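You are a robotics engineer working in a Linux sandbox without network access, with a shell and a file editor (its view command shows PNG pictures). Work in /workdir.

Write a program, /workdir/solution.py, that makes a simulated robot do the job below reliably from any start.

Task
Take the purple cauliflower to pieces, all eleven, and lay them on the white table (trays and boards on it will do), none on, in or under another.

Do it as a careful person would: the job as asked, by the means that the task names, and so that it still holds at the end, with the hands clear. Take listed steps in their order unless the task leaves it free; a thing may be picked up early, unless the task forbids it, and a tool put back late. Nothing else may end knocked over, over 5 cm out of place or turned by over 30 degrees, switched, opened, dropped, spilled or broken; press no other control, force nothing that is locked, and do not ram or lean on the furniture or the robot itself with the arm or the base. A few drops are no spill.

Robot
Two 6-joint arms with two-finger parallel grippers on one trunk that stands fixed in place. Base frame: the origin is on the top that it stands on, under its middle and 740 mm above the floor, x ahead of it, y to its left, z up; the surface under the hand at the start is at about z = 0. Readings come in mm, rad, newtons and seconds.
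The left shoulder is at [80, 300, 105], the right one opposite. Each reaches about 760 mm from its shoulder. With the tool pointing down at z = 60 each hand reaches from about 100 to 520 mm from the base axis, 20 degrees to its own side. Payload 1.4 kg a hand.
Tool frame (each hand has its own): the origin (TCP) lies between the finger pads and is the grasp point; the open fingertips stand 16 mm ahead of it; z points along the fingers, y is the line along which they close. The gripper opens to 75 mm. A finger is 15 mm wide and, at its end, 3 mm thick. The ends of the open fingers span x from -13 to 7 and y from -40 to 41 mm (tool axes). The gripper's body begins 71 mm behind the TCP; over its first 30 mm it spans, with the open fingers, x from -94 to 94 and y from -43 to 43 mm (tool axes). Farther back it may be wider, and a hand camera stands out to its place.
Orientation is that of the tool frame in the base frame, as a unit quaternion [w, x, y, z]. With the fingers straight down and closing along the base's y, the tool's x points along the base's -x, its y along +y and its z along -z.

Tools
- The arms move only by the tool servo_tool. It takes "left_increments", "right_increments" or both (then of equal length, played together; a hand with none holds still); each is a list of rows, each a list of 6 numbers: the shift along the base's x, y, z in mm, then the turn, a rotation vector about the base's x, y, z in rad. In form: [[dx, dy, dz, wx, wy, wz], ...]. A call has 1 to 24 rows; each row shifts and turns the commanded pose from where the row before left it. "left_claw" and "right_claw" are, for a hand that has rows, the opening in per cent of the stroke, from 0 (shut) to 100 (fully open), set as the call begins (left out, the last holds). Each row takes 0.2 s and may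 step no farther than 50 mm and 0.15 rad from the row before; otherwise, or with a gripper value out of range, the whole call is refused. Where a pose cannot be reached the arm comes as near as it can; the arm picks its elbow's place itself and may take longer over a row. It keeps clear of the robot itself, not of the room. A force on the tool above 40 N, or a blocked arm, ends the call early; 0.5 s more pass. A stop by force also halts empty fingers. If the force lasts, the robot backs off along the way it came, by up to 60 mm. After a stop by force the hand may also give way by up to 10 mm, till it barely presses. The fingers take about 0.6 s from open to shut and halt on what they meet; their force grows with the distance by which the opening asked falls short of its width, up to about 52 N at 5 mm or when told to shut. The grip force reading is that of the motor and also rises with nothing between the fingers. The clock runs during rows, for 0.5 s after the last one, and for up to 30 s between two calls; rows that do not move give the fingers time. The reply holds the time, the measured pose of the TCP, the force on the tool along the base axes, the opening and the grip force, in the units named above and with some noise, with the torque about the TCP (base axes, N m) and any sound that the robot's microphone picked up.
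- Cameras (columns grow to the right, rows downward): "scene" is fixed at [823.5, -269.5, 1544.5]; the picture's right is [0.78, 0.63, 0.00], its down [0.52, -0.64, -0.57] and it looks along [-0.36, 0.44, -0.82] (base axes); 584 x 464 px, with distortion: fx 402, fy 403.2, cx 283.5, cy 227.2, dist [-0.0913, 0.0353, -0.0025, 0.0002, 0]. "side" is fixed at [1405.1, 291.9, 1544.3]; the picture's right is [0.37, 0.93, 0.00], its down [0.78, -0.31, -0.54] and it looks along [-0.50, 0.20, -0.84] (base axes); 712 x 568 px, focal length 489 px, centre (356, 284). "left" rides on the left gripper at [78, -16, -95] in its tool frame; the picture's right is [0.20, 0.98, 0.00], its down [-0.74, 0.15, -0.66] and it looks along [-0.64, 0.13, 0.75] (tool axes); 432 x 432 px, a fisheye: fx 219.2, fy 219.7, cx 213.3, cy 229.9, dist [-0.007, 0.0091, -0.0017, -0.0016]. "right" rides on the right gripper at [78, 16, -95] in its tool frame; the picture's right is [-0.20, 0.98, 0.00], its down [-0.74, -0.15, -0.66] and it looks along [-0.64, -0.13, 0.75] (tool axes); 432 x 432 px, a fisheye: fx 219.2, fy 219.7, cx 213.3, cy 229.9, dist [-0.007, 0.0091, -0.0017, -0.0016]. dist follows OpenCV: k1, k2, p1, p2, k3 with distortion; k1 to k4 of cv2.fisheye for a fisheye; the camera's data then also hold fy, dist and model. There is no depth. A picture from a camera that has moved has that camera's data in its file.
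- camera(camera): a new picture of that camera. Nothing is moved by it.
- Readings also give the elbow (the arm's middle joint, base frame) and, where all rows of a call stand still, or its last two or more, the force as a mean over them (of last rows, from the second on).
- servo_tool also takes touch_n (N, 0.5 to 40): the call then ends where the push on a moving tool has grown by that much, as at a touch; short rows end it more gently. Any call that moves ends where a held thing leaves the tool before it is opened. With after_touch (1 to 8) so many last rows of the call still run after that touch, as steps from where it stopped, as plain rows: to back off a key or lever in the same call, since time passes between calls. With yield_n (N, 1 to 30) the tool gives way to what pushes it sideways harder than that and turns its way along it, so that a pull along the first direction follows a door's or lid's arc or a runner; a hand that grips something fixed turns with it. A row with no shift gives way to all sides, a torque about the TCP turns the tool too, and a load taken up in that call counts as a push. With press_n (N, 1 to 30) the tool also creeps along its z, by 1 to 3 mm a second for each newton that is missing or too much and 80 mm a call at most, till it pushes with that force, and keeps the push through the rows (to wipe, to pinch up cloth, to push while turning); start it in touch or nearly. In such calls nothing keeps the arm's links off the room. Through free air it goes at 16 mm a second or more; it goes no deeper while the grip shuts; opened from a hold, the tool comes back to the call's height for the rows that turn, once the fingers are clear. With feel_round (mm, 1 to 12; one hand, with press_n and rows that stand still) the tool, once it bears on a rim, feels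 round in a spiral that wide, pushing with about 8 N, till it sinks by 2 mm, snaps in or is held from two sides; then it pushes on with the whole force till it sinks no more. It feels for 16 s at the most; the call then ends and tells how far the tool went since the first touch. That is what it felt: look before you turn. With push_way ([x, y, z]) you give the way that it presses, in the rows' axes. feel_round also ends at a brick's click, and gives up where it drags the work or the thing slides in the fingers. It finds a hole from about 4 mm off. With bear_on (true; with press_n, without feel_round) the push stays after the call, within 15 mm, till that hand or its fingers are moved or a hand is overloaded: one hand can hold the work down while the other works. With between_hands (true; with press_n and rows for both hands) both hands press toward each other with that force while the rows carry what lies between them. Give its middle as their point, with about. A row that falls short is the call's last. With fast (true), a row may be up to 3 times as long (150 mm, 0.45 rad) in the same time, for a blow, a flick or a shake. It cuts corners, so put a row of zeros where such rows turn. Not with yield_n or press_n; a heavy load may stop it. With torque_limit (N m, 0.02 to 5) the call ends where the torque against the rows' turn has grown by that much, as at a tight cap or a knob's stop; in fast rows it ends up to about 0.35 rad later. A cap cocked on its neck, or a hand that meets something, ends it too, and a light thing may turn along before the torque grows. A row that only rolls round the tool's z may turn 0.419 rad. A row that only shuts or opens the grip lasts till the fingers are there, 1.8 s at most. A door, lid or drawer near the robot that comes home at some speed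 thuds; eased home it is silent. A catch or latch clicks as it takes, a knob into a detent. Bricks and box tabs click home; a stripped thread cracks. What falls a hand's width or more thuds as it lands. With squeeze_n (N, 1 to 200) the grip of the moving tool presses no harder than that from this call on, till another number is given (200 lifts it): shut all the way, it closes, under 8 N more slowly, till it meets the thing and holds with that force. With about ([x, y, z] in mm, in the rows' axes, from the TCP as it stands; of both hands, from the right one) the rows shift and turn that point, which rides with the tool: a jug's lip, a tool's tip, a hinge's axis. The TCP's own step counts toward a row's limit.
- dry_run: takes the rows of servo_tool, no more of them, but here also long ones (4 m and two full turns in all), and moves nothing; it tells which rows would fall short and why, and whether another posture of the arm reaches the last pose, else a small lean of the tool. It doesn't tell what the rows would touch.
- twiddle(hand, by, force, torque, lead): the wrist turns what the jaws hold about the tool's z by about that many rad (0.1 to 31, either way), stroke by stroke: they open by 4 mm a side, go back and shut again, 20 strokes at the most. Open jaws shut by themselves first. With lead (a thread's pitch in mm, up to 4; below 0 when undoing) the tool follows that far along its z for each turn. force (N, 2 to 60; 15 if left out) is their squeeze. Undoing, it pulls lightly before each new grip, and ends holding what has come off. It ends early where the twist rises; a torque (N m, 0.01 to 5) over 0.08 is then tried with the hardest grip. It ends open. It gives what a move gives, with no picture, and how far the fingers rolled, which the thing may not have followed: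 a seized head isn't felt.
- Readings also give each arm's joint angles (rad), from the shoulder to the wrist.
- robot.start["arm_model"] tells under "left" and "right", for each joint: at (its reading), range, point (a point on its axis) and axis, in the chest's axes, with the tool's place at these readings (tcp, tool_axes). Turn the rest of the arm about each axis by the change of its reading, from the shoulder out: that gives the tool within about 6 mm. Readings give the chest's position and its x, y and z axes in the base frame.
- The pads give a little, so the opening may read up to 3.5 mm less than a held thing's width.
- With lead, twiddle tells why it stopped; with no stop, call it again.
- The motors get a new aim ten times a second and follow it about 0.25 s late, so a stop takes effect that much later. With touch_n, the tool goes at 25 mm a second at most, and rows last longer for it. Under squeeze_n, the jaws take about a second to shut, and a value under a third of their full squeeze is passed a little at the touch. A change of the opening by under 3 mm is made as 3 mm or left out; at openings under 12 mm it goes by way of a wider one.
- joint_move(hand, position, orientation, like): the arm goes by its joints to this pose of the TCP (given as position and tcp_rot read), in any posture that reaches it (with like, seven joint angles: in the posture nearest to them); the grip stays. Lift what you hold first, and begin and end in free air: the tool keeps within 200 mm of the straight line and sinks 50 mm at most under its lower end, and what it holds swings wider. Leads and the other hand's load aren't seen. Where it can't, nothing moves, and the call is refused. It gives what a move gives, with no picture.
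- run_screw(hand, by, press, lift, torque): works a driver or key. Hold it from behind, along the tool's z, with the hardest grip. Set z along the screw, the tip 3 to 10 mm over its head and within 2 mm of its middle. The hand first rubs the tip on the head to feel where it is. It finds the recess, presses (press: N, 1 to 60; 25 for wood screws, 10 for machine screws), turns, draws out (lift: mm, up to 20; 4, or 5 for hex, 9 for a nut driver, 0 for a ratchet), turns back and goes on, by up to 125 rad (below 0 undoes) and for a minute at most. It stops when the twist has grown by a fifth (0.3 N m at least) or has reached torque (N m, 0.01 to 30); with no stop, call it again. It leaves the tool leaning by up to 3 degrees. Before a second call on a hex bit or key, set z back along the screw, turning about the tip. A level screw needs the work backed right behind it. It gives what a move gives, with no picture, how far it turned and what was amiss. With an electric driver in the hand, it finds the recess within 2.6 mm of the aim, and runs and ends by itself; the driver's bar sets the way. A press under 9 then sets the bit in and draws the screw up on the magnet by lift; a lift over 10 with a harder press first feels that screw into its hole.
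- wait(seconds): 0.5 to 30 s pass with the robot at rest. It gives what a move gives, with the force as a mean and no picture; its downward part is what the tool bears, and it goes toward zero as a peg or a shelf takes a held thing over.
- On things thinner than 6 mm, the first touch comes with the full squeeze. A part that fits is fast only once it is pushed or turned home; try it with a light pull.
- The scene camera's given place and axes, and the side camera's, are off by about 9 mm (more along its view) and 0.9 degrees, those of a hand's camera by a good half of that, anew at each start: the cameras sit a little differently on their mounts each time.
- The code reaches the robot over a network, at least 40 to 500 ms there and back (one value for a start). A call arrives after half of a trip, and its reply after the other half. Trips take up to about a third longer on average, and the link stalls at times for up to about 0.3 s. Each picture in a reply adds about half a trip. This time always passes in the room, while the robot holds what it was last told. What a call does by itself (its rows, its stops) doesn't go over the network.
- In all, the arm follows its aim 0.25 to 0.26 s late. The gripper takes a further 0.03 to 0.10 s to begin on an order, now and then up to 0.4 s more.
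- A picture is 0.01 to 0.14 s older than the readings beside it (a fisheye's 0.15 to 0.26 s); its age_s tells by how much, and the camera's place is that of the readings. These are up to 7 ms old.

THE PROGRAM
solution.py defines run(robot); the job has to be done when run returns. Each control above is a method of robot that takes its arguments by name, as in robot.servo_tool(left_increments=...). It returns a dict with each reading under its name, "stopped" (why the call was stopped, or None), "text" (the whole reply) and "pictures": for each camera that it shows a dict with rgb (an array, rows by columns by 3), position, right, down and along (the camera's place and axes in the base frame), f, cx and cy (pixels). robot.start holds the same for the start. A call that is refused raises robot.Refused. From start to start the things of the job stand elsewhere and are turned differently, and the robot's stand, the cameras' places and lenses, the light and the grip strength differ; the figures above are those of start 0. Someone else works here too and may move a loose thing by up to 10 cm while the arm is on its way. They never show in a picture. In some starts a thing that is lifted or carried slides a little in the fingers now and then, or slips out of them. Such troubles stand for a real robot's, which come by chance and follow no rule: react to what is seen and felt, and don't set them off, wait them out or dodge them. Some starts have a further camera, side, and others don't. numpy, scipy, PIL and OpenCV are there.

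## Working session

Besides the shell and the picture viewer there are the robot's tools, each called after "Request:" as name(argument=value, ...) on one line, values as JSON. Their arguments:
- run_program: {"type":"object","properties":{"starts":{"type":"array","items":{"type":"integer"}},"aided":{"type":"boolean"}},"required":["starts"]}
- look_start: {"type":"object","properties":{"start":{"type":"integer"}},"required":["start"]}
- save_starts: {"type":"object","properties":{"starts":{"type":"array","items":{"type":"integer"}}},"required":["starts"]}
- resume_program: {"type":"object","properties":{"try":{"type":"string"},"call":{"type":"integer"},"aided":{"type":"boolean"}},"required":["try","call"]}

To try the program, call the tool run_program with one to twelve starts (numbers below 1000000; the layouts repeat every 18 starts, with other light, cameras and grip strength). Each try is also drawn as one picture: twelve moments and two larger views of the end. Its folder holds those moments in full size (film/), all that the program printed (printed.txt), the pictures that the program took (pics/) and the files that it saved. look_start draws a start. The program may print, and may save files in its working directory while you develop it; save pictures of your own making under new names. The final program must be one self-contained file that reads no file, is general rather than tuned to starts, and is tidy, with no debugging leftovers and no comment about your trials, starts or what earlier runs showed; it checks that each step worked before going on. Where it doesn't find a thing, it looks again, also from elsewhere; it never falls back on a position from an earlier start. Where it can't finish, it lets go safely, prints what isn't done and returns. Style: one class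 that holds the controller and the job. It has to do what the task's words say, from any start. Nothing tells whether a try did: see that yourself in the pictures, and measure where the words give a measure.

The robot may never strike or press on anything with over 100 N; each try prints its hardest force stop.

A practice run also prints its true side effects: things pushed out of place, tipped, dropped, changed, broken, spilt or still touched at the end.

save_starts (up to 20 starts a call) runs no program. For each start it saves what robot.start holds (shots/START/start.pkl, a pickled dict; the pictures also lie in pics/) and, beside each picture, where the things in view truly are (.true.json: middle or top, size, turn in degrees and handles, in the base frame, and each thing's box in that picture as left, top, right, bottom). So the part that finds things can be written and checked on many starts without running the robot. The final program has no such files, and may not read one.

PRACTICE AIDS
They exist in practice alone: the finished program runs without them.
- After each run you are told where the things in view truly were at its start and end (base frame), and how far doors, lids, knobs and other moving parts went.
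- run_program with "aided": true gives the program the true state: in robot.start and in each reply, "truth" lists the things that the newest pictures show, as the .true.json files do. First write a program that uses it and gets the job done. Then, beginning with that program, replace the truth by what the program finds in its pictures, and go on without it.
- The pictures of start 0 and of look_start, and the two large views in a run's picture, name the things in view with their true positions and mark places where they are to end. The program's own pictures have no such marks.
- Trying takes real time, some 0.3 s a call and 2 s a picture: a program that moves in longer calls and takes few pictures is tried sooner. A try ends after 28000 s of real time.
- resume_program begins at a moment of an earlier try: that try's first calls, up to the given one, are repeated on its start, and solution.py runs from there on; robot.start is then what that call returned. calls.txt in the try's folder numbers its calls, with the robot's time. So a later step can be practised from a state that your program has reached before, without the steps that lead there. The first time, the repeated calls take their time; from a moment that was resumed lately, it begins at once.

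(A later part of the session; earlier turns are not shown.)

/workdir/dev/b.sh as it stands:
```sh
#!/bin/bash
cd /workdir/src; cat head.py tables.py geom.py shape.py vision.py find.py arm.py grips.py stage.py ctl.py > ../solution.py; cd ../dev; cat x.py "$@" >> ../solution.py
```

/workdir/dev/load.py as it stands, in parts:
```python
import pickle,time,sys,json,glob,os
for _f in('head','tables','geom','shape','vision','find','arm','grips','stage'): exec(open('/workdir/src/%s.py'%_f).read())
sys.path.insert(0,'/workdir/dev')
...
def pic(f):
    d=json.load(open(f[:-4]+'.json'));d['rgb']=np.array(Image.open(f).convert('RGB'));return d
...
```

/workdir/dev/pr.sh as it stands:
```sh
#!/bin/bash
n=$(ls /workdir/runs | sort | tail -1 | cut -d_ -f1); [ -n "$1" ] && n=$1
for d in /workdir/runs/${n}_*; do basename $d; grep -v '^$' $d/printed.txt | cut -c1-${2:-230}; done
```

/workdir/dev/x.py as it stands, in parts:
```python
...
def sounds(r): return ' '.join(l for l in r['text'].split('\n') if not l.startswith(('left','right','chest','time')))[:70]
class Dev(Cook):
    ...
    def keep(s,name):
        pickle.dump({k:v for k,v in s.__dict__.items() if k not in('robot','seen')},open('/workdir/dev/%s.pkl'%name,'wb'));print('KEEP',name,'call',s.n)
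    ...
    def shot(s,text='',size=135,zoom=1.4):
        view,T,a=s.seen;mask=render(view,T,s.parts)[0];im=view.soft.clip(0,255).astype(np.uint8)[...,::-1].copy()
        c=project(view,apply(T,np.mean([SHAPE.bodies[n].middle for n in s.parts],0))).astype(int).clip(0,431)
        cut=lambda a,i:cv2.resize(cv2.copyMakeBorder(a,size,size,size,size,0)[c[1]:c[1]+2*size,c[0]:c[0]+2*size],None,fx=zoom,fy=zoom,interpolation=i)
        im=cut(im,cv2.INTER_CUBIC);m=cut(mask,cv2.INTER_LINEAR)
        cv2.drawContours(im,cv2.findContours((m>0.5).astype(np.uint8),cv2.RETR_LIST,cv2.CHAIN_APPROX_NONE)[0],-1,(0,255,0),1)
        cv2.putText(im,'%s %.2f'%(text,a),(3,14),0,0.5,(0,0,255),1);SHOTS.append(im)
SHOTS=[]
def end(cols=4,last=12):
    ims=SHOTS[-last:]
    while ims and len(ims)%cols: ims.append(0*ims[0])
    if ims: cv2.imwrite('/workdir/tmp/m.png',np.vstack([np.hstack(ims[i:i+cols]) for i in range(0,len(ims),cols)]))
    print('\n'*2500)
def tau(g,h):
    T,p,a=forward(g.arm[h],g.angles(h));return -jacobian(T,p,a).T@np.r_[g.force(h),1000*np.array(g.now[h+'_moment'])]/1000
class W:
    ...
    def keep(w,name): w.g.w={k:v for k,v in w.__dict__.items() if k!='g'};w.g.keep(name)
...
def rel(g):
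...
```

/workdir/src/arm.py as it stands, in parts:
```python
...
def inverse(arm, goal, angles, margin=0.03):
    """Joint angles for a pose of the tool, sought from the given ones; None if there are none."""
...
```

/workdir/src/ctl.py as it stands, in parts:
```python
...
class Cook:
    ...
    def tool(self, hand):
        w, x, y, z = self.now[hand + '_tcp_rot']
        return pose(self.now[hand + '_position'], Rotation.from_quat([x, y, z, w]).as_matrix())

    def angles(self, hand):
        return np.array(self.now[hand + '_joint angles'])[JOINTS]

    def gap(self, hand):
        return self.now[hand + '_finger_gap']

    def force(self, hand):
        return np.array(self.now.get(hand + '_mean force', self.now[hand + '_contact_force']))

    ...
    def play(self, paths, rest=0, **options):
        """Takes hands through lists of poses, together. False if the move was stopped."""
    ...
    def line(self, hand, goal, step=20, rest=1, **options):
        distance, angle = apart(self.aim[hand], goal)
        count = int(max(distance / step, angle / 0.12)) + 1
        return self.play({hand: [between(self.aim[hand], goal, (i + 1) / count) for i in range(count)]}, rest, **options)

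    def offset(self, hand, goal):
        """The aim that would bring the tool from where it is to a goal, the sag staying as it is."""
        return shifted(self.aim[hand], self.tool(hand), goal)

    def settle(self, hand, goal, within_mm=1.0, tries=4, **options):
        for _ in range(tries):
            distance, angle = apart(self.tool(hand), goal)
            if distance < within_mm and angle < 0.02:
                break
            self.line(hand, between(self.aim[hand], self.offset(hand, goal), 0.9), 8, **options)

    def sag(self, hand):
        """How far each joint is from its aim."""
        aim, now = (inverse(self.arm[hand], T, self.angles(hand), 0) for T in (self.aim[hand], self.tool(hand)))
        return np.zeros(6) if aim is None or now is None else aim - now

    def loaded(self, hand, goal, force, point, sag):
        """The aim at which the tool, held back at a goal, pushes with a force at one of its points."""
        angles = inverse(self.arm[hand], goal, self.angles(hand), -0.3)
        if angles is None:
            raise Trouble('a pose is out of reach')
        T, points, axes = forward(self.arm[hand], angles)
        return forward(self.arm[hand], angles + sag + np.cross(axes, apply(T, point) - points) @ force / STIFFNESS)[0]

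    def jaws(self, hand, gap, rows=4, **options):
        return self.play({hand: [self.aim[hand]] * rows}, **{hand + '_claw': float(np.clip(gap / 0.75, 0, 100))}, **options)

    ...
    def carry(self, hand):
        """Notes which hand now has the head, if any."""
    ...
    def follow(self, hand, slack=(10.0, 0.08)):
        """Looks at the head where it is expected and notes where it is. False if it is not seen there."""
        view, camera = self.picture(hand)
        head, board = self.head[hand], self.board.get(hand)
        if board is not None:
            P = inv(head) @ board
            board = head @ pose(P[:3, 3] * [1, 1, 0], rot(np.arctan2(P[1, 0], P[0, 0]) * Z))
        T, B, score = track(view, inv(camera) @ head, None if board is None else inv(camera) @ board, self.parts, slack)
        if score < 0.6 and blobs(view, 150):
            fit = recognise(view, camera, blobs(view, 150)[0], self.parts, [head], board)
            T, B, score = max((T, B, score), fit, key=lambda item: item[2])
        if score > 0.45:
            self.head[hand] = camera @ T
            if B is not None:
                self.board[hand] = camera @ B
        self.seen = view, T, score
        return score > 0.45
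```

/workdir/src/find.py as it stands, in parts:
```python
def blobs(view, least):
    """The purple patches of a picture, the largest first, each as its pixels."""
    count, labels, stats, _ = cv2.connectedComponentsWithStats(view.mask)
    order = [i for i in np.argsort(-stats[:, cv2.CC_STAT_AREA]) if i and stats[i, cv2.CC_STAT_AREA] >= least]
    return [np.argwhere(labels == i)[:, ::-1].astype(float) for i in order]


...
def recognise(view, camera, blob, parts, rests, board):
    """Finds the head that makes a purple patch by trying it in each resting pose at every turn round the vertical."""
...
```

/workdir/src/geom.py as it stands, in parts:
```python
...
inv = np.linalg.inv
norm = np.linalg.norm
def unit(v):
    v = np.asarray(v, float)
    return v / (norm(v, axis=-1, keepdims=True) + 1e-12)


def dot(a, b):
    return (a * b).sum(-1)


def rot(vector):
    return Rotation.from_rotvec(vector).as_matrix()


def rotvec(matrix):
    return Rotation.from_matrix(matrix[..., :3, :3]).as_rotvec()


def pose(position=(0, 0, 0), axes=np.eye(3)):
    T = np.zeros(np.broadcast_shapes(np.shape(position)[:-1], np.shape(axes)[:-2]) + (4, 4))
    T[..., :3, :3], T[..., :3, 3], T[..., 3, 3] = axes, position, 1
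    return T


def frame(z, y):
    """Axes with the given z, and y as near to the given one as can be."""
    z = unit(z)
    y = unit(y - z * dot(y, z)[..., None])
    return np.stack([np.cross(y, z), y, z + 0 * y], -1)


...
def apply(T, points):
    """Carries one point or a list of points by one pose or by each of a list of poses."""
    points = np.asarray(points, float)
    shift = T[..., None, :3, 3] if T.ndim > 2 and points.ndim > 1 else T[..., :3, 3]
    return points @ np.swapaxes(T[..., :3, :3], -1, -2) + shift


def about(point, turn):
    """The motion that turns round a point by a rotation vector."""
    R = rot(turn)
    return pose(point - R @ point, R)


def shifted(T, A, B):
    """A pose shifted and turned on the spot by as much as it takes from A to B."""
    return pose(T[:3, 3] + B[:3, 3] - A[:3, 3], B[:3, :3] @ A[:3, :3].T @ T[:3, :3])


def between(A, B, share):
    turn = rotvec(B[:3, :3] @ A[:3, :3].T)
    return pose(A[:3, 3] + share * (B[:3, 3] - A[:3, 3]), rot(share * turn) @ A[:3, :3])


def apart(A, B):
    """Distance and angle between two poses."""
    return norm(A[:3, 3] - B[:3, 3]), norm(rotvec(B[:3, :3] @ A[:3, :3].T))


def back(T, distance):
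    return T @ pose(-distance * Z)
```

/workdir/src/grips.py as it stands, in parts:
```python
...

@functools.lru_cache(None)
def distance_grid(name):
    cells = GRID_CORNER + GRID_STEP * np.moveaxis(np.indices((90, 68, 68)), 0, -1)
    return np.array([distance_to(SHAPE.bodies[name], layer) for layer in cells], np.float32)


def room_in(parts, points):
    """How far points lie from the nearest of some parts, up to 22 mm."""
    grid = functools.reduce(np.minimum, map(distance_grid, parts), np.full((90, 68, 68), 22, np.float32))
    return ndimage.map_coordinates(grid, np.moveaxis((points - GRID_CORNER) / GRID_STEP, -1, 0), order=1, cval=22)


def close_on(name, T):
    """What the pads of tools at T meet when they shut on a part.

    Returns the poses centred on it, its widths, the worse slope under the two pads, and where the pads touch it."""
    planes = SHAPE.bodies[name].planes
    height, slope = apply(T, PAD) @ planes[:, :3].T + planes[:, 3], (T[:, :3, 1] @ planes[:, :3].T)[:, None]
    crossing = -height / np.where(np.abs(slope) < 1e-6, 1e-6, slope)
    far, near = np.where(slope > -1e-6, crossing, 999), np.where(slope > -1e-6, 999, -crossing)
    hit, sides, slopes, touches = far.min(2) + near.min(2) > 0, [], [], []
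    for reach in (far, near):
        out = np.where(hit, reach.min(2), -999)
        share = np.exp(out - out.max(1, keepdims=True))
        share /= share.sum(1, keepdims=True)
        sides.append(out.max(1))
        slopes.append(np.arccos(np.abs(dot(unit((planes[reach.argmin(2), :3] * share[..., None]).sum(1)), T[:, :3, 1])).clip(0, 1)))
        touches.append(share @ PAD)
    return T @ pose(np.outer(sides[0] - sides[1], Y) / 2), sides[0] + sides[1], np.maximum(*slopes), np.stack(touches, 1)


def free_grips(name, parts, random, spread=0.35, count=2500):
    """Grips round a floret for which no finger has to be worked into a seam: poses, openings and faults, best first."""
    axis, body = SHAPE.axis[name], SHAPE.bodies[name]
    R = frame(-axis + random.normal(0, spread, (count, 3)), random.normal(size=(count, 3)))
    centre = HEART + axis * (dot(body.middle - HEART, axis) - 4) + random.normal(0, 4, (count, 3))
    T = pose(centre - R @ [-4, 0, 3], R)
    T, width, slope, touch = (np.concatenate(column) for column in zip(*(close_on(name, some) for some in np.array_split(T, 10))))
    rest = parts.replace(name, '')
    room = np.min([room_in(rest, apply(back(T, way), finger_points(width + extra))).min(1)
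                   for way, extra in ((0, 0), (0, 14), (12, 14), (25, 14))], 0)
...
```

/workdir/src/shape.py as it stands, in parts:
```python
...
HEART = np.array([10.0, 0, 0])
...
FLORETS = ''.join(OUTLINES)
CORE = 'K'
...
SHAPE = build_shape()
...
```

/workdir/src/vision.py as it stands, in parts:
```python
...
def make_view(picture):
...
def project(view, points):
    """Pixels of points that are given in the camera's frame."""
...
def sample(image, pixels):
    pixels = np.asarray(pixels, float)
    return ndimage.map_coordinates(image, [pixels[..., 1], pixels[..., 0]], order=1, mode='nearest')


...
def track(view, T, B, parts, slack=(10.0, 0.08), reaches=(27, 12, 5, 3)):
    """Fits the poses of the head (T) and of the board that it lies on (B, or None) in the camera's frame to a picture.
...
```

View /workdir/tmp/a.png

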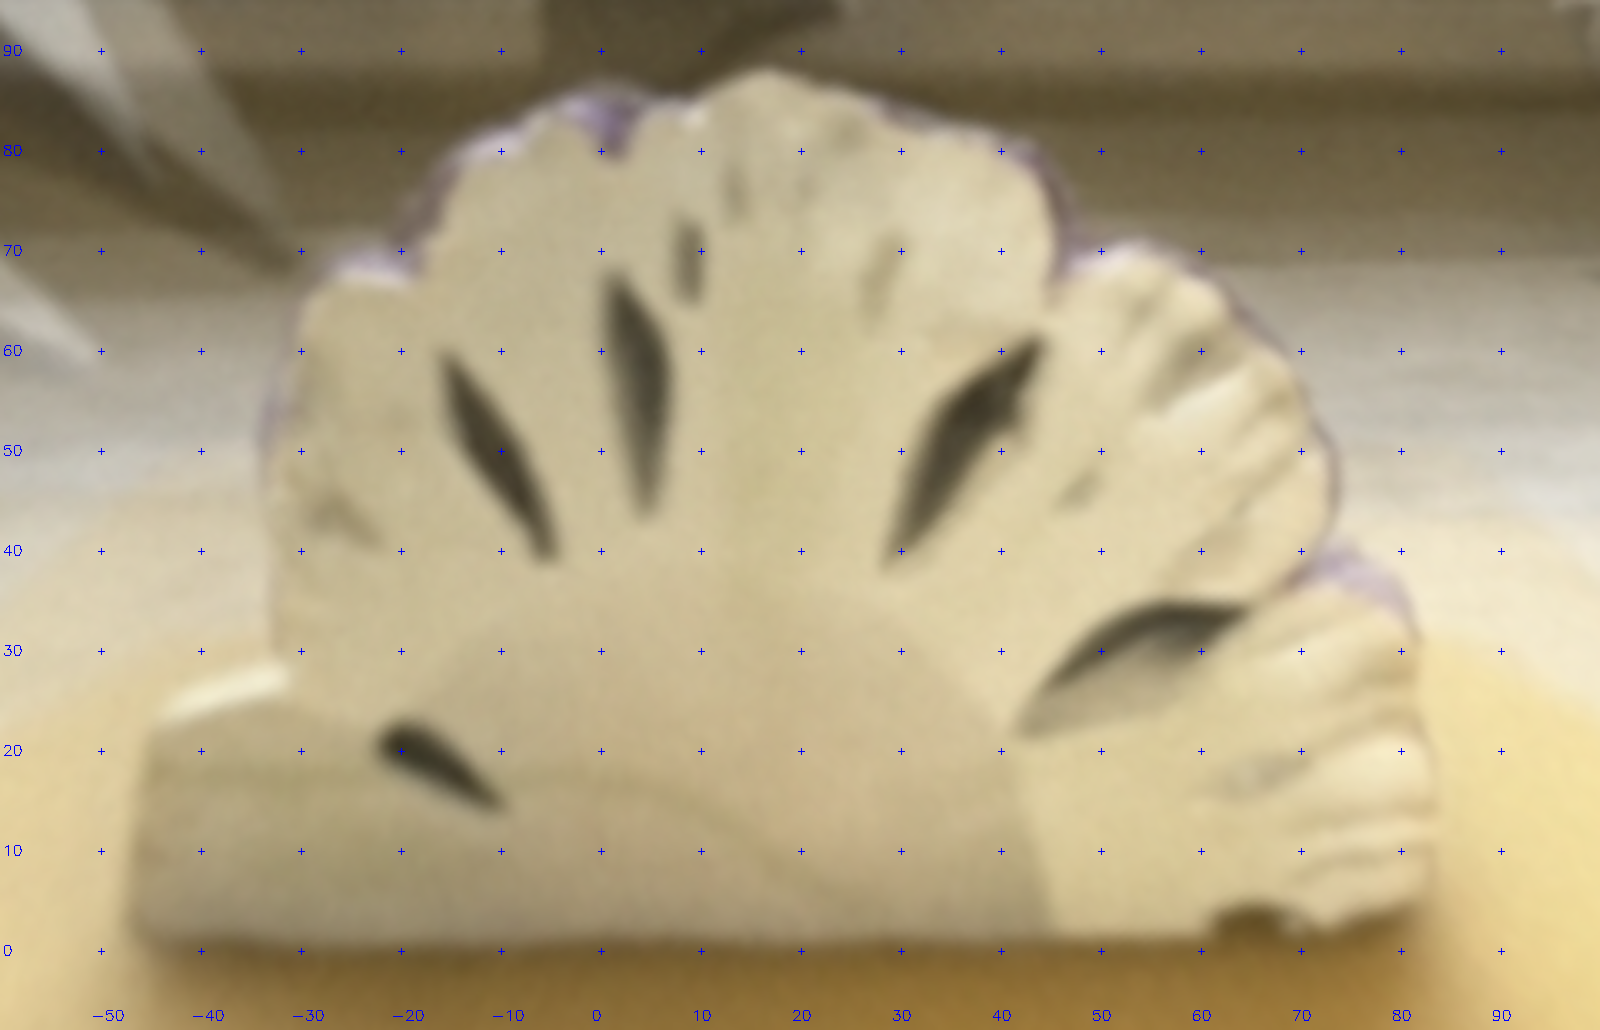

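```bash
cd /workdir && python3 - <<'E'
s=open('src/shape.py').read()
s=s.replace("BOARD = ","""# What each part shows on the upright cut face, as corners x, z.
FACE = dict(
    K=[-47, 0, -45, 22, -33, 25, -22.5, 20, -15, 16, -9, 14, -14, 20, -19, 23, -14, 29, -4, 34, 6, 36, 20, 36.5, 28, 34,
       41, 21, 45, 0],
    I=[-33, 25, -33, 45, -30, 63, -27, 67, -19, 67, -16, 60, -15, 52, -10, 44, -6, 38, -4, 34, -14, 29, -19, 23, -22.5, 20],
    G=[-4, 34, -4, 39, -8, 49, -16, 60, -19, 67, -14, 78, -4, 83, 1.5, 79, 1, 68, 1, 56, 4, 43, 6, 36],
    D=[6, 36, 5, 43, 7, 58, 1, 68, 1.5, 79, 9, 83, 16, 88, 30, 82, 41, 80, 45, 72, 44.5, 62, 34, 55, 28, 38, 28, 34, 20, 36.5],
    B=[28, 34, 28, 38, 41, 51, 44.5, 62, 48, 68, 55, 70, 62, 66, 73, 49, 72, 40, 65, 34.5, 54, 34, 46, 29, 41, 21],
    A=[41, 21, 58, 25, 65, 34.5, 72, 37, 81, 32, 83, 14, 82, 7, 72, 2, 66, 4, 61, 0.5, 45, 0])
BOARD = """,1)
open('src/shape.py','w').write(s)
open('src/face.py','w').write('''

@functools.lru_cache(None)
def face_edges(parts):
    """Points round what is left of the upright cut face, and the outward direction at each."""
    drawn = np.zeros((440, 640), np.uint8)
    for name in set(parts) & set(FACE):
        cv2.fillPoly(drawn, [np.round(4 * (np.reshape(FACE[name], (-1, 2)) + [60, 10])).astype(np.int32)], 1)
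    drawn = cv2.morphologyEx(drawn, cv2.MORPH_CLOSE, np.ones((5, 5)))
    rim = np.vstack([ring[::8, 0] for ring in cv2.findContours(drawn, cv2.RETR_LIST, cv2.CHAIN_APPROX_NONE)[0]])
    down, right = np.gradient(cv2.GaussianBlur(drawn.astype(np.float32), (0, 0), 4))
    out = -unit(np.c_[sample(right, rim), np.zeros(len(rim)), sample(down, rim)])
    return np.c_[rim[:, 0] / 4 - 60, np.zeros(len(rim)), rim[:, 1] / 4 - 10], out


def track_face(view, T, parts, slack=(10.0, 0.08)):
    """Fits the head's pose in the camera's frame to the edges of its cut face. Returns it, and the share that fits."""
    points, outward = face_edges(parts)
    middle, start = points.mean(0), T
    light = cv2.GaussianBlur(np.log(view.soft + 30), (0, 0), 0.8)
    slopes = [np.gradient(light[..., colour])[::-1] for colour in range(3)]
    cream = cv2.GaussianBlur(1 - np.maximum(view.dark, view.purple > 0.11).astype(np.float32), (0, 0), 1.0)

    def seen_at(T):
        pixels = project(view, apply(T, points))
        along = unit(project(view, apply(T, points + 0.5 * np.cross(Y, outward))) - pixels)[:, ::-1] * [-1, 1]
        return pixels, along * np.sign(dot(along, project(view, apply(T, points + 0.5 * outward)) - pixels))[:, None]

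    def edginess(pixels, out):
        x, y = np.moveaxis(np.round(pixels).astype(int).clip(0, np.array(light.shape[1::-1]) - 1), -1, 0)
        drop = np.array([-right[y, x] * out[..., 0] - down[y, x] * out[..., 1] for right, down in slopes])
        twist = np.array([right[y, x] * out[..., 1] - down[y, x] * out[..., 0] for right, down in slopes])
        strength = np.maximum(drop - np.abs(twist), -0.5 * drop - np.abs(twist)).max(0).clip(0, None)
        return strength / (strength + 0.02) * sample(cream, pixels - 2.5 * out)

    def moved(T, x):
        return T @ pose(x[:3]) @ about(middle, x[3:])

    sight = unit(apply(T, middle))
    across = frame(sight, Y)[:, :2]
    sides = np.arange(-3 * slack[0], 3 * slack[0] + 0.1, 1.2)
    shifts = np.stack(np.meshgrid(sides, sides), -1).reshape(-1, 2) @ across.T
    tried = []
    for deeper in np.linspace(-2, 2, 7) * slack[0]:
        for spin in np.linspace(-1.2, 1.2, 5) * slack[1]:
            guess = pose(deeper * sight) @ about(apply(T, middle), spin * sight) @ T
            out = seen_at(guess)[1][::2]
            score = edginess(project(view, apply(guess, points[::2]) + shifts[:, None]), out).mean(1)
            tried.append((score.max(), pose(shifts[score.argmax()]) @ guess))
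    fits = []
    for _, T in sorted(tried, key=lambda item: -item[0])[:4]:
        for reach in (6, 4, 3, 2):
            pixels, out = seen_at(T)
            steps = np.arange(-reach, reach + 0.1, 0.5)
            profile = edginess(pixels[:, None] + out[:, None] * steps[:, None], out[:, None])
            share = np.clip(profile - 0.8 * profile.max(1, keepdims=True), 0, None) * (np.abs(steps - steps[profile.argmax(1), None]) < 2)
            found, weight = pixels + out * (share @ steps / (share.sum(1) + 1e-9))[:, None], profile.max(1)

            def misses(x):
                miss = dot(project(view, apply(moved(T, x), points)) - found, out)
                off = inv(start) @ moved(T, x)
                return np.r_[weight * miss / np.sqrt(1 + np.abs(miss)), (apply(off, middle) - middle) / slack[0], rotvec(off) / slack[1]]

            T = moved(T, least_squares(misses, np.zeros(6), x_scale=np.repeat([1, 0.02], 3), max_nfev=8).x)
        fits.append((T, float(edginess(*seen_at(T)).mean())))
    return max(fits, key=lambda fit: fit[1])
''')
E
sed -i "s/'find','arm'/'find','face','arm'/" dev/load.py; sed -i 's/find.py arm.py/find.py face.py arm.py/' dev/b.sh
cat >> dev/load.py <<'E'
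def overf(view,T,parts,size=120,zoom=2,text=''):
    im=view.soft.clip(0,255).astype(np.uint8)[...,::-1].copy();p=project(view,apply(T,face_edges(parts)[0]));c=p.mean(0).astype(int).clip(0,431)
    im=cv2.resize(cv2.copyMakeBorder(im,size,size,size,size,0)[c[1]:c[1]+2*size,c[0]:c[0]+2*size],None,fx=zoom,fy=zoom,interpolation=cv2.INTER_CUBIC)
    for q in (p-c+size+.5)*zoom-.5: cv2.circle(im,tuple(q.round().astype(int).tolist()),1,(0,0,255),-1)
    cv2.putText(im,text,(3,14),0,0.5,(255,0,0),1);return im
E
cat > dev/t7.py <<'E'
exec(open('/workdir/dev/load.py').read())
st=pickle.load(open('/workdir/dev/c0_near.pkl','rb'));ims=[];rn=np.random.default_rng(0)
cases=[]
for n in(141,145):
    v=make_view(pic('/workdir/runs/070_start0/pics/%d_right.png'%n));cam=v.pose@inv(st['nominal']['right'])@st['mount']['right'];cases.append((v,inv(cam)@st['head']['right'],st['parts']))
for f in('face434','face363'):
    for r,T in pickle.load(open('/workdir/dev/%s.pkl'%f,'rb'))[:3]: cases.append((make_view(r),T,FLORETS+CORE))
for v,T,parts in cases:
    t=time.time();T2,a=track_face(v,T,parts);t=time.time()-t;d=[]
    for k in range(4):
        T3,b=track_face(v,T2@pose(rn.normal(0,9,3))@about(np.array([20,0,30.]),rn.normal(0,.06,3)),parts);d.append('%.1f/%.2f'%(norm(apply(T3,[17,0,20])-apply(T2,[17,0,20])),b))
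    print('%.2f %.1fs'%(a,t),apply(inv(T)@T2,[17,0,20])-[17,0,20],np.degrees(rotvec(inv(T)@T2)),*d);ims.append(overf(v,T2,parts,text='%.2f'%a))
cv2.imwrite('/workdir/tmp/a.png',np.vstack([np.hstack(ims[i:i+4]) for i in(0,4)]))
E
python3 dev/t7.py
```

```text
0.65 2.9s [ 7.4 -1.7 23.2] [-3.   2.9 -4.2] 0.2/0.65 0.3/0.64 0.5/0.64 0.0/0.65
0.54 3.1s [ 9.7 -1.5 21. ] [-1.8  2.4 -3.5] 0.1/0.54 0.1/0.54 0.2/0.54 0.3/0.54
0.62 3.4s [-1.4 -8.2 -1.4] [ 0.9  1.  -0.4] 0.0/0.62 0.1/0.62 0.1/0.62 0.1/0.62
0.64 3.4s [ 2.2 -7.3 -0.7] [0.5 1.  0.6] 0.2/0.65 0.1/0.64 0.1/0.64 0.1/0.64
0.55 3.5s [-4.  -8.8 -3.3] [ 2.5  1.1 -0.1] 0.1/0.55 0.1/0.55 0.1/0.55 0.1/0.55
0.66 3.5s [ -4.3 -14.6   5.6] [-1.3  4.5  1.6] 0.0/0.66 0.1/0.66 0.0/0.66 0.1/0.66
0.54 3.5s [  1.3 -14.9   3.5] [-0.8  4.4  0.9] 0.1/0.54 0.0/0.54 0.3/0.53 0.1/0.53
0.70 3.4s [ -7.2 -12.2   7.5] [-1.1  5.   0.9] 0.0/0.70 0.1/0.70 0.0/0.70 0.0/0.70
```

View /workdir/tmp/a.png

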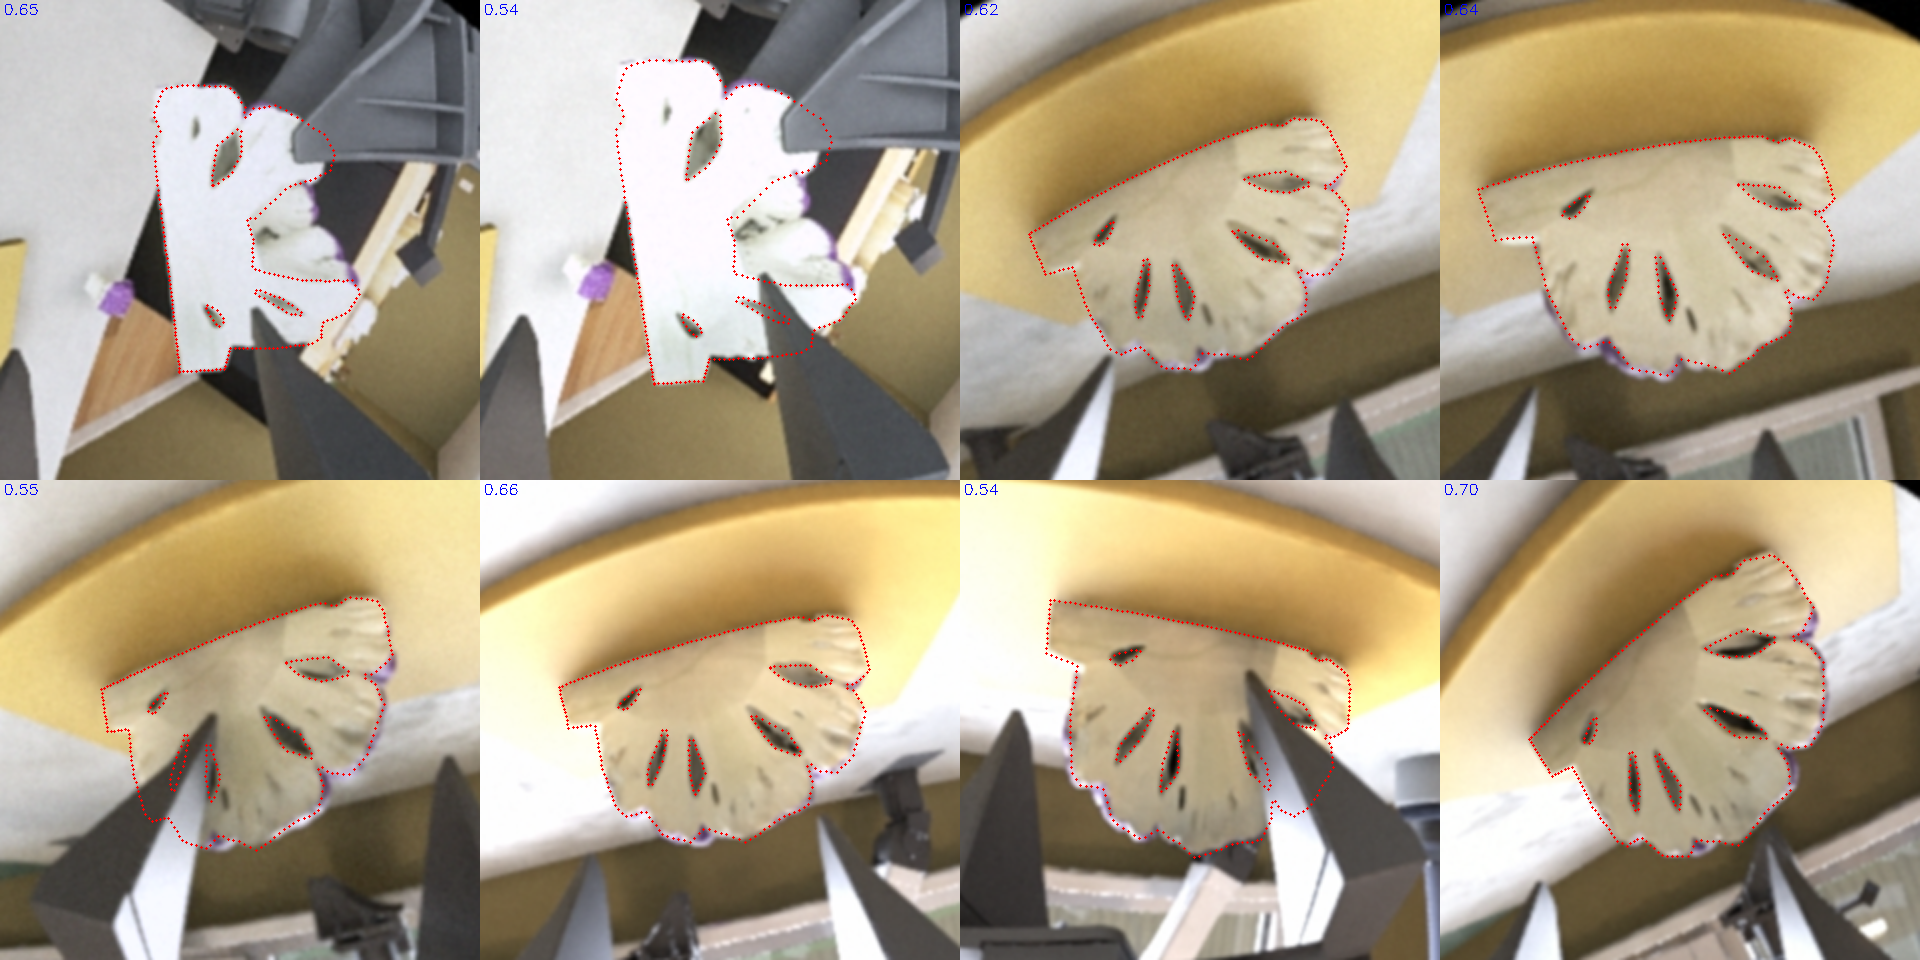

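```bash
cd /workdir && python3 - <<'E'
s=open('src/ctl.py').read()
old=s[s.index("        head, board = self.head[hand], self.board.get(hand)"):]
new='''        head, board = self.head[hand], self.board.get(hand)
        if unit(apply(inv(head), camera[:3, 3]) - [15, 0, 30])[1] > 0.55:
            (T, score), B = track_face(view, inv(camera) @ head, self.parts, slack), None
            good = score > 0.38
        else:
            if board is not None:
                P = inv(head) @ board
                board = head @ pose(P[:3, 3] * [1, 1, 0], rot(np.arctan2(P[1, 0], P[0, 0]) * Z))
            T, B, score = track(view, inv(camera) @ head, None if board is None else inv(camera) @ board, self.parts, slack)
            if score < 0.6 and board is not None and blobs(view, 150):
                fit = recognise(view, camera, blobs(view, 150)[0], self.parts, [head], board)
                T, B, score = max((T, B, score), fit, key=lambda item: item[2])
            good = score > 0.45
        if good:
            self.head[hand] = camera @ T
            if B is not None:
                self.board[hand] = camera @ B
        self.seen = view, T, score
        return good
'''
s=s.replace(old,new);open('src/ctl.py','w').write(s)
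s=open('dev/x.py').read()
s=s.replace("        cv2.putText(im,'%s %.2f'","""        if inv(T)[1,3]>0:
            for q in (project(view,apply(T,face_edges(s.parts)[0]))-c+size)*zoom: cv2.circle(im,tuple(q.astype(int).tolist()),0,(0,0,255),-1)
        cv2.putText(im,'%s %.2f'""")
s+='''
class P:
    "both hands on the head"
    def __init__(p,g,h,k):
        p.g,p.h,p.k=g,h,k;p.sag={a:g.sag(a) for a in(h,k)};p.T={a:g.tool(a) for a in(h,k)};p.H={a:g.head[a].copy() for a in(h,k)}
    def aims(p,f,pt=HEART,move=np.eye(4)):
        g=p.g;o={}
        for a,sg in((p.h,1),(p.k,-1)):
            T=p.H[a]@move@inv(p.H[a])@p.T[a] if a==p.h else p.T[a]
            o[a]=g.loaded(a,T,sg*p.H[a][:3,:3]@f,apply(inv(T)@p.H[a],pt),p.sag[a])
        return o
    def go(p,f,pt=HEART,n=2,rest=2,**o):
        A=p.aims(f,pt);g=p.g
        return g.play({a:[between(g.aim[a],A[a],(i+1)/n) for i in range(n)] for a in A},rest,**o)
    def pull(p,name,Fs=(12,18,22,25,28,31,34,37)):
        g,h,k=p.g,p.h,p.k;p0=g.pops;u=SHAPE.axis[name];r0=inv(g.tool(k))@g.tool(h)
        for F in Fs:
            p.go(u*F);d=inv(p.H[k])@p.T[k]@inv(g.tool(k))@g.tool(h)@inv(p.T[h])@p.H[k]
            print('  F',F,'w',(g.head[h][:3,:3].T@g.force(h)).round(),'h',(g.head[k][:3,:3].T@g.force(k)).round(),'rel',(apply(d,HEART+60*u)-HEART-60*u).round(),np.degrees(rotvec(d)).round(),'shift',(g.tool(k)-p.T[k])[:3,3].round(),'gaps %.1f %.1f'%(g.gap(h),g.gap(k)),sounds(g.now))
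            if g.pops>p0 or g.gap(h)<3 or g.gap(k)<3 or (apply(d,HEART+60*u)-HEART-60*u)@u>30: return g.pops>p0
'''
open('dev/x.py','w').write(s)
E
cat > dev/f6.py <<'E'
def run(robot):
    g=Dev(robot,'c0_near');h,k='left','right'
    g.st('near',k);g.jaws(k,60,1)
    g.settle(k,g.head[k]@back(g.H,22),1,3);g.st('near',k)
    g.line(k,g.offset(k,g.head[k]@back(g.H,-3)),6);g.settle(k,g.head[k]@back(g.H,-3),1.5,1);g.st('in',k)
    g.jaws(k,0,7,squeeze_n=20);g.st('shut',k)
    g.jaws(k,0,4,squeeze_n=44);g.st('shut',k);rel(g)
    g.jaws(h,0,4,squeeze_n=26);g.st('w',h);g.carry(k)
    g.keep('c0_hold')
    p=P(g,h,k);p.pull('B');g.parts=g.parts.replace('B','');g.st('after',k);g.st('after',h);rel(g)
    g.keep('c0_offB')
    end(4,8)
E
dev/b.sh f6.py
```

```text
(no output)
```

Request:
resume_program(try="070_start0", call=111, aided=true)

```text
start 0: the program ran to its end; ended at 190 s after 22 calls; force stops 0; side effects: cf core is still touched; floret p2 is still touched; floret p7 is still touched; picture: runs/072_start0/film.png
truly, at the start (base frame, mm): white table top [468.0, -45.0, 0.0], turned 0.0 degrees; purple cauliflower middle [436.0, 103.0, 31.0], turned 4.0 degrees; purple floret middle [498.0, 108.0, 30.0], turned 4.0 degrees; purple floret middle [487.0, 105.0, 55.0], turned 4.0 degrees; purple floret middle [488.0, 82.0, 33.0], turned 4.0 degrees; purple floret middle [461.0, 104.0, 71.0], turned 4.0 degrees; purple floret middle [467.0, 81.0, 56.0], turned 4.0 degrees; purple floret middle [464.0, 65.0, 32.0], turned 4.0 degrees; purple floret middle [435.0, 95.0, 67.0], turned 4.0 degrees; purple floret middle [438.0, 69.0, 38.0], turned 4.0 degrees; purple floret middle [417.0, 98.0, 55.0], turned 4.0 degrees; purple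 floret middle [419.0, 80.0, 35.0], turned 4.0 degrees; yellow parts board middle [458.0, 87.0, 6.0], turned -176.0 degrees
truly, at the end (base frame, mm): white table top [468.0, -45.0, 0.0], turned 0.0 degrees; purple cauliflower middle [399.0, 47.0, 117.0], turned -178.0 degrees; purple floret middle [343.0, 44.0, 90.0], turned -178.0 degrees; purple floret middle [179.0, 96.0, 225.0], turned -166.0 degrees; purple floret middle [361.0, 62.0, 78.0], turned -176.0 degrees; purple floret middle [387.0, 297.0, 27.0], turned -97.0 degrees; purple floret middle [374.0, 80.0, 100.0], turned -178.0 degrees; purple floret middle [389.0, 71.0, 78.0], turned -178.0 degrees; purple floret middle [393.0, 80.0, 132.0], turned -178.0 degrees; purple floret middle [409.0, 73.0, 96.0], turned -178.0 degrees; purple floret middle [411.0, 68.0, 135.0], turned -178.0 degrees; purple floret middle [422.0, 64.0, 111.0], turned -178.0 degrees; yellow parts board middle [458.0, 87.0, 6.0], turned -176.0 degrees
```

```bash
cd /workdir && dev/pr.sh
```

```text
072_start0
near tips [  4.8  32.  -31.7] [11.3 21.2 45.3] z [0.07, -0.99, -0.15] g75.0/0 F [-0.  0. -0.] a0.54 taken
near tips [ 18.8  12.7 -12.7] [25.5  3.6 49.2] z [0.01, -0.99, -0.15] g60.0/0 F [-1. -1. -0.] a0.58 
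in tips [12.8 -6.6 -7.4] [ 20.9 -13.1  54.8] z [-0.02, -0.99, -0.1] g60.0/0 F [0. 3. 1.] a0.56 
shut tips [13.3 -7.8 -3.5] [ 20.6 -12.4  35.9] z [-0.08, -0.99, -0.1] g37.3/18 F [-0.  4. -0.] a0.53 
shut tips [13.6 -7.3 -3.1] [ 20.8 -11.8  35.7] z [-0.07, -0.99, -0.1] g36.8/40 F [-0.  4. -0.] a0.53 
    tilt 34 z192 C[0, 0, 0]/2
w tips [ 57.  -31.5  35. ] [58.8  1.7 52. ] z [-0.16, 0.45, -0.87] g34.7/22 F [-1. -4. -2.] a0.71 
KEEP c0_hold call 126
  F 12 w [-6. -2. -8.] h [7. 1. 7.] rel [ 5. -1.  5.] [-1. -0.  1.] shift [ 6. -3. -3.] gaps 34.7 36.6 
  F 18 w [-12.  -1. -14.] h [12.  0. 12.] rel [ 6. -1.  9.] [-1. -0.  1.] shift [ 8. -4. -4.] gaps 35.0 36.6 
  F 22 w [-18.  -0. -20.] h [19. -1. 18.] rel [ 7. -2. 11.] [-1. -0.  1.] shift [ 9. -5. -5.] gaps 35.0 36.6 
  F 25 w [-31.   2. -38.] h [36. -3. 38.] rel [ 8. -2. 12.] [-1. -0.  1.] shift [10. -5. -6.] gaps 35.0 36.6 
  F 28 w [-18. -18. -31.] h [18. 18. 23.] rel [ 94. 118. 141.] [-17.  -5.  15.] shift [130. -66. -73.] gaps 34.7 36.3 heard: pop
after tips [ 0. -0. -0.] [-0. -0.  0.] z [-0.0, -0.0, 0.0] g36.3/39 F [2931. 2821. 3528.] a0.00 heard: pop
after tips [ 0.  0. -0.] [-0.  0.  0.] z [0.0, 0.0, -0.0] g34.7/22 F [-1.3e+10 -1.2e+10 -1.6e+10] a0.00 taken
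    only 10
KEEP c0_offB call 133
```

```bash
cd /workdir && sed -i 's/A\[:3, 3\], B\[:3, :3\] @ A\[:3, :3\].T @ T\[:3, :3\])/A[:3, 3], square(B[:3, :3] @ A[:3, :3].T @ T[:3, :3]))/' src/geom.py && grep -n "square(B" src/geom.py && dev/b.sh f6.py
```

```text
60:    return pose(T[:3, 3] + B[:3, 3] - A[:3, 3], square(B[:3, :3] @ A[:3, :3].T @ T[:3, :3]))
```

Request:
resume_program(try="070_start0", call=111, aided=true)

```text
start 0: the program ran to its end; ended at 201 s after 25 calls; force stops 0; side effects: cf core is still touched; floret p2 is still touched; floret p7 is still touched; picture: runs/073_start0/film.png
truly, at the start (base frame, mm): white table top [468.0, -45.0, 0.0], turned 0.0 degrees; purple cauliflower middle [436.0, 103.0, 31.0], turned 4.0 degrees; purple floret middle [498.0, 108.0, 30.0], turned 4.0 degrees; purple floret middle [487.0, 105.0, 55.0], turned 4.0 degrees; purple floret middle [488.0, 82.0, 33.0], turned 4.0 degrees; purple floret middle [461.0, 104.0, 71.0], turned 4.0 degrees; purple floret middle [467.0, 81.0, 56.0], turned 4.0 degrees; purple floret middle [464.0, 65.0, 32.0], turned 4.0 degrees; purple floret middle [435.0, 95.0, 67.0], turned 4.0 degrees; purple floret middle [438.0, 69.0, 38.0], turned 4.0 degrees; purple floret middle [417.0, 98.0, 55.0], turned 4.0 degrees; purple floret middle [419.0, 80.0, 35.0], turned 4.0 degrees; yellow parts board middle [458.0, 87.0, 6.0], turned -176.0 degrees
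truly, at the end (base frame, mm): white table top [468.0, -45.0, 0.0], turned 0.0 degrees; purple cauliflower middle [257.0, 124.0, 187.0], turned -159.0 degrees; purple floret middle [202.0, 101.0, 171.0], turned -159.0 degrees; purple floret middle [202.0, 118.0, 193.0], turned -159.0 degrees; purple floret middle [207.0, 128.0, 163.0], turned -157.0 degrees; purple floret middle [387.0, 297.0, 27.0], turned -97.0 degrees; purple floret middle [218.0, 145.0, 188.0], turned -159.0 degrees; purple floret middle [228.0, 149.0, 161.0], turned -159.0 degrees; purple floret middle [244.0, 146.0, 213.0], turned -159.0 degrees; purple floret middle [249.0, 156.0, 175.0], turned -159.0 degrees; purple floret middle [266.0, 144.0, 209.0], turned -159.0 degrees; purple floret middle [270.0, 151.0, 182.0], turned -159.0 degrees; yellow parts board middle [458.0, 87.0, 6.0], turned -176.0 degrees
```

```bash
cd /workdir && dev/pr.sh
```

```text
073_start0
near tips [  4.9  32.  -31.4] [11.6 21.3 45.6] z [0.08, -0.99, -0.14] g75.0/0 F [-1.  1. -0.] a0.55 taken
near tips [ 18.3  11.1 -14.5] [24.7  2.6 47.6] z [0.01, -0.99, -0.14] g60.0/0 F [-3. -1. -0.] a0.56 
in tips [ 14.8  -7.4 -11.8] [ 22.9 -15.5  50.2] z [-0.0, -0.99, -0.13] g60.0/0 F [-0.  2. -0.] a0.53 
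shut tips [16.2 -9.  -3.4] [ 22.8 -14.3  39. ] z [-0.02, -0.99, -0.12] g40.2/17 F [ 1.  3. -1.] a0.51 
shut tips [16.3 -8.8 -2.5] [ 21.5 -12.6  36.3] z [-0.07, -0.99, -0.09] g36.3/41 F [ 1.  3. -1.] a0.53 
    tilt 37 z195 C[1, 0, -1]/2
w tips [ 57.8 -29.9  34.6] [58.8  3.9 51.3] z [-0.12, 0.44, -0.89] g34.7/22 F [-0. -3. -1.] a0.71 
KEEP c0_hold call 126
  F 12 w [-5. -1. -7.] h [7. 1. 6.] rel [ 6. -1.  6.] [-1. -0.  1.] shift [ 7. -3. -3.] gaps 34.7 36.3 
  F 18 w [-10.  -1. -11.] h [12. -0. 10.] rel [ 7. -1.  9.] [-1. -0.  1.] shift [ 8. -4. -4.] gaps 34.7 36.3 
  F 22 w [-12.   0. -14.] h [15. -1. 13.] rel [ 8. -1. 11.] [-1. -0.  1.] shift [10. -4. -4.] gaps 34.7 36.3 
  F 25 w [-15.   1. -16.] h [16. -2. 14.] rel [ 9. -2. 13.] [-1. -0.  1.] shift [11. -5. -5.] gaps 34.7 36.3 
  F 28 w [-16.   2. -17.] h [18. -2. 16.] rel [ 9. -2. 14.] [-1. -0.  1.] shift [12. -6. -6.] gaps 34.7 36.3 
STOP stopped in row 4 (right hand): the arm was blocked; the commanded pose is now the measured
  F 31 w [-17.   3. -20.] h [19. -4. 19.] rel [ 5. -1.  5.] [-1. -0.  0.] shift [ 6. -1. -4.] gaps 34.5 36.3 stops so far: 1 stopped in row 4 (right hand): the arm was blocked; th
STOP stopped in row 8 (right hand): the arm was blocked; the commanded pose is now the measured
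  F 34 w [-20.   5. -23.] h [22. -6. 21.] rel [ 7. -1.  7.] [-2.  0. -0.] shift [ 7. -2. -8.] gaps 34.5 36.1 stops so far: 2 stopped in row 8 (right hand): the arm was blocked; th
STOP stopped in row 8 (right hand): the arm was blocked; the commanded pose is now the measured
  F 37 w [-20.   6. -22.] h [21. -6. 22.] rel [ 7. -1.  8.] [-2.  0. -1.] shift [ 6. -5. -8.] gaps 34.5 36.1 stops so far: 3 stopped in row 8 (right hand): the arm was blocked; th
after tips [13.9 -7.5 -3.8] [ 20.2 -12.9  34.4] z [-0.09, -0.99, -0.12] g36.1/39 F [22. -7. 21.] a0.52 stops so far: 3 stopped in row 8 (right hand): the arm was blocked; th
after tips [ 57.8 -29.1  33.8] [60.6  4.6 50. ] z [-0.13, 0.44, -0.89] g34.5/25 F [-20.   7. -21.] a0.62 taken
    tilt 34 z187 C[0, 0, 0]/2
KEEP c0_offB call 136
```

```bash
cd /workdir && tail -14 runs/073_start0/calls.txt | cut -c1-420; grep -h "blocked" runs/*/printed.txt | cut -c1-200 | sort | uniq -c | sort -rn | head -12
```

```text
123 180.4 s servo_tool
124 180.4 s camera
125 184.8 s servo_tool
126 184.8 s camera
127 186.7 s servo_tool
128 188.1 s servo_tool
129 189.5 s servo_tool
130 190.8 s servo_tool
131 192.2 s servo_tool
132 194.1 s servo_tool
133 196.2 s servo_tool
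134 198.3 s servo_tool
135 198.4 s camera
136 201.1 s camera
      2 stopped in row 2 (right hand): the arm was blocked (forearm on something outside); the commanded pose is now the measured one
      2 STOP stopped in row 8 (right hand): the arm was blocked; the commanded pose is now the measured
      1 stopped in row 5 (right hand): the arm was blocked (hand on something outside); the commanded pose is now the measured one
      1 stopped in row 3 (right hand): the arm was blocked; the commanded pose is now the measured one
      1 stopped in row 3 (right hand): the arm was blocked (hand on something outside); the commanded pose is now the measured one
      1 after tips [13.9 -7.5 -3.8] [ 20.2 -12.9  34.4] z [-0.09, -0.99, -0.12] g36.1/39 F [22. -7. 21.] a0.52 stops so far: 3 stopped in row 8 (right hand): the arm was blocked; th
      1 STOP stopped in row 4 (right hand): the arm was blocked; the commanded pose is now the measured
      1 6 [ 70.7 -11.3  35. ] [ 1.4 -2.7 16.4] [-5.3  3.4 15.5] stops so far: 1 stopped in row 4 (right hand): the arm was blocked (hand on something outside); the commanded pose is now the measured one
      1 4 [82.2 -9.3 46.3] [ 5.6  0.8 23.3] [-5.6  3.4 17.2] stops so far: 1 stopped in row 4 (right hand): the arm was blocked (hand on something outside); the commanded pose is now the measured one
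      1   F 37 w [-20.   6. -22.] h [21. -6. 22.] rel [ 7. -1.  8.] [-2.  0. -1.] shift [ 6. -5. -8.] gaps 34.5 36.1 stops so far: 3 stopped in row 8 (right hand): the arm was blocked; th
      1   F 34 w [-20.   5. -23.] h [22. -6. 21.] rel [ 7. -1.  7.] [-2.  0. -0.] shift [ 7. -2. -8.] gaps 34.5 36.1 stops so far: 2 stopped in row 8 (right hand): the arm was blocked; th
      1   F 31 w [-17.   3. -20.] h [19. -4. 19.] rel [ 5. -1.  5.] [-1. -0.  0.] shift [ 6. -1. -4.] gaps 34.5 36.3 stops so far: 1 stopped in row 4 (right hand): the arm was blocked; th
```

```bash
cd /workdir && cat > dev/f7.py <<'E'
def run(robot):
    g=Dev(robot,'c0_hold');h,k='left','right';p=P(g,h,k);u=SHAPE.axis['B']
    for F in(15,25,27,28,29,30,31):
        A=p.aims(u*F);ok=p.go(u*F)
        for a in(k,h):
            q=inverse(g.arm[a],A[a],g.angles(a),-.5);print(F,a[0],(q-g.angles(a)).round(2).tolist(),np.round(apart(A[a],g.tool(a)),2).tolist(),'|F| %.1f'%norm(g.force(a)),'tau',tau(g,a))
        if not ok: print(g.now['text']);break
    end()
E
dev/b.sh f7.py
```

```text
(no output)
```

Request:
resume_program(try="073_start0", call=126)

```text
start 0: the program ran to its end; ended at 195 s after 7 calls; force stops 0; side effects: cf core is still touched; floret p2 is still touched; floret p7 is still touched; picture: runs/074_start0/film.png
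truly, at the start (base frame, mm): white table top [468.0, -45.0, 0.0], turned 0.0 degrees; purple cauliflower middle [436.0, 103.0, 31.0], turned 4.0 degrees; purple floret middle [498.0, 108.0, 30.0], turned 4.0 degrees; purple floret middle [487.0, 105.0, 55.0], turned 4.0 degrees; purple floret middle [488.0, 82.0, 33.0], turned 4.0 degrees; purple floret middle [461.0, 104.0, 71.0], turned 4.0 degrees; purple floret middle [467.0, 81.0, 56.0], turned 4.0 degrees; purple floret middle [464.0, 65.0, 32.0], turned 4.0 degrees; purple floret middle [435.0, 95.0, 67.0], turned 4.0 degrees; purple floret middle [438.0, 69.0, 38.0], turned 4.0 degrees; purple floret middle [417.0, 98.0, 55.0], turned 4.0 degrees; purple floret middle [419.0, 80.0, 35.0], turned 4.0 degrees; yellow parts board middle [458.0, 87.0, 6.0], turned -176.0 degrees
truly, at the end (base frame, mm): white table top [468.0, -45.0, 0.0], turned 0.0 degrees; purple cauliflower middle [261.0, 127.0, 192.0], turned -158.0 degrees; purple floret middle [207.0, 104.0, 173.0], turned -158.0 degrees; purple floret middle [205.0, 120.0, 196.0], turned -158.0 degrees; purple floret middle [212.0, 131.0, 166.0], turned -157.0 degrees; purple floret middle [387.0, 297.0, 27.0], turned -97.0 degrees; purple floret middle [221.0, 148.0, 191.0], turned -158.0 degrees; purple floret middle [233.0, 152.0, 165.0], turned -158.0 degrees; purple floret middle [247.0, 149.0, 218.0], turned -158.0 degrees; purple floret middle [254.0, 159.0, 180.0], turned -158.0 degrees; purple floret middle [268.0, 147.0, 215.0], turned -158.0 degrees; purple floret middle [273.0, 154.0, 189.0], turned -158.0 degrees; yellow parts board middle [458.0, 87.0, 6.0], turned -176.0 degrees
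```

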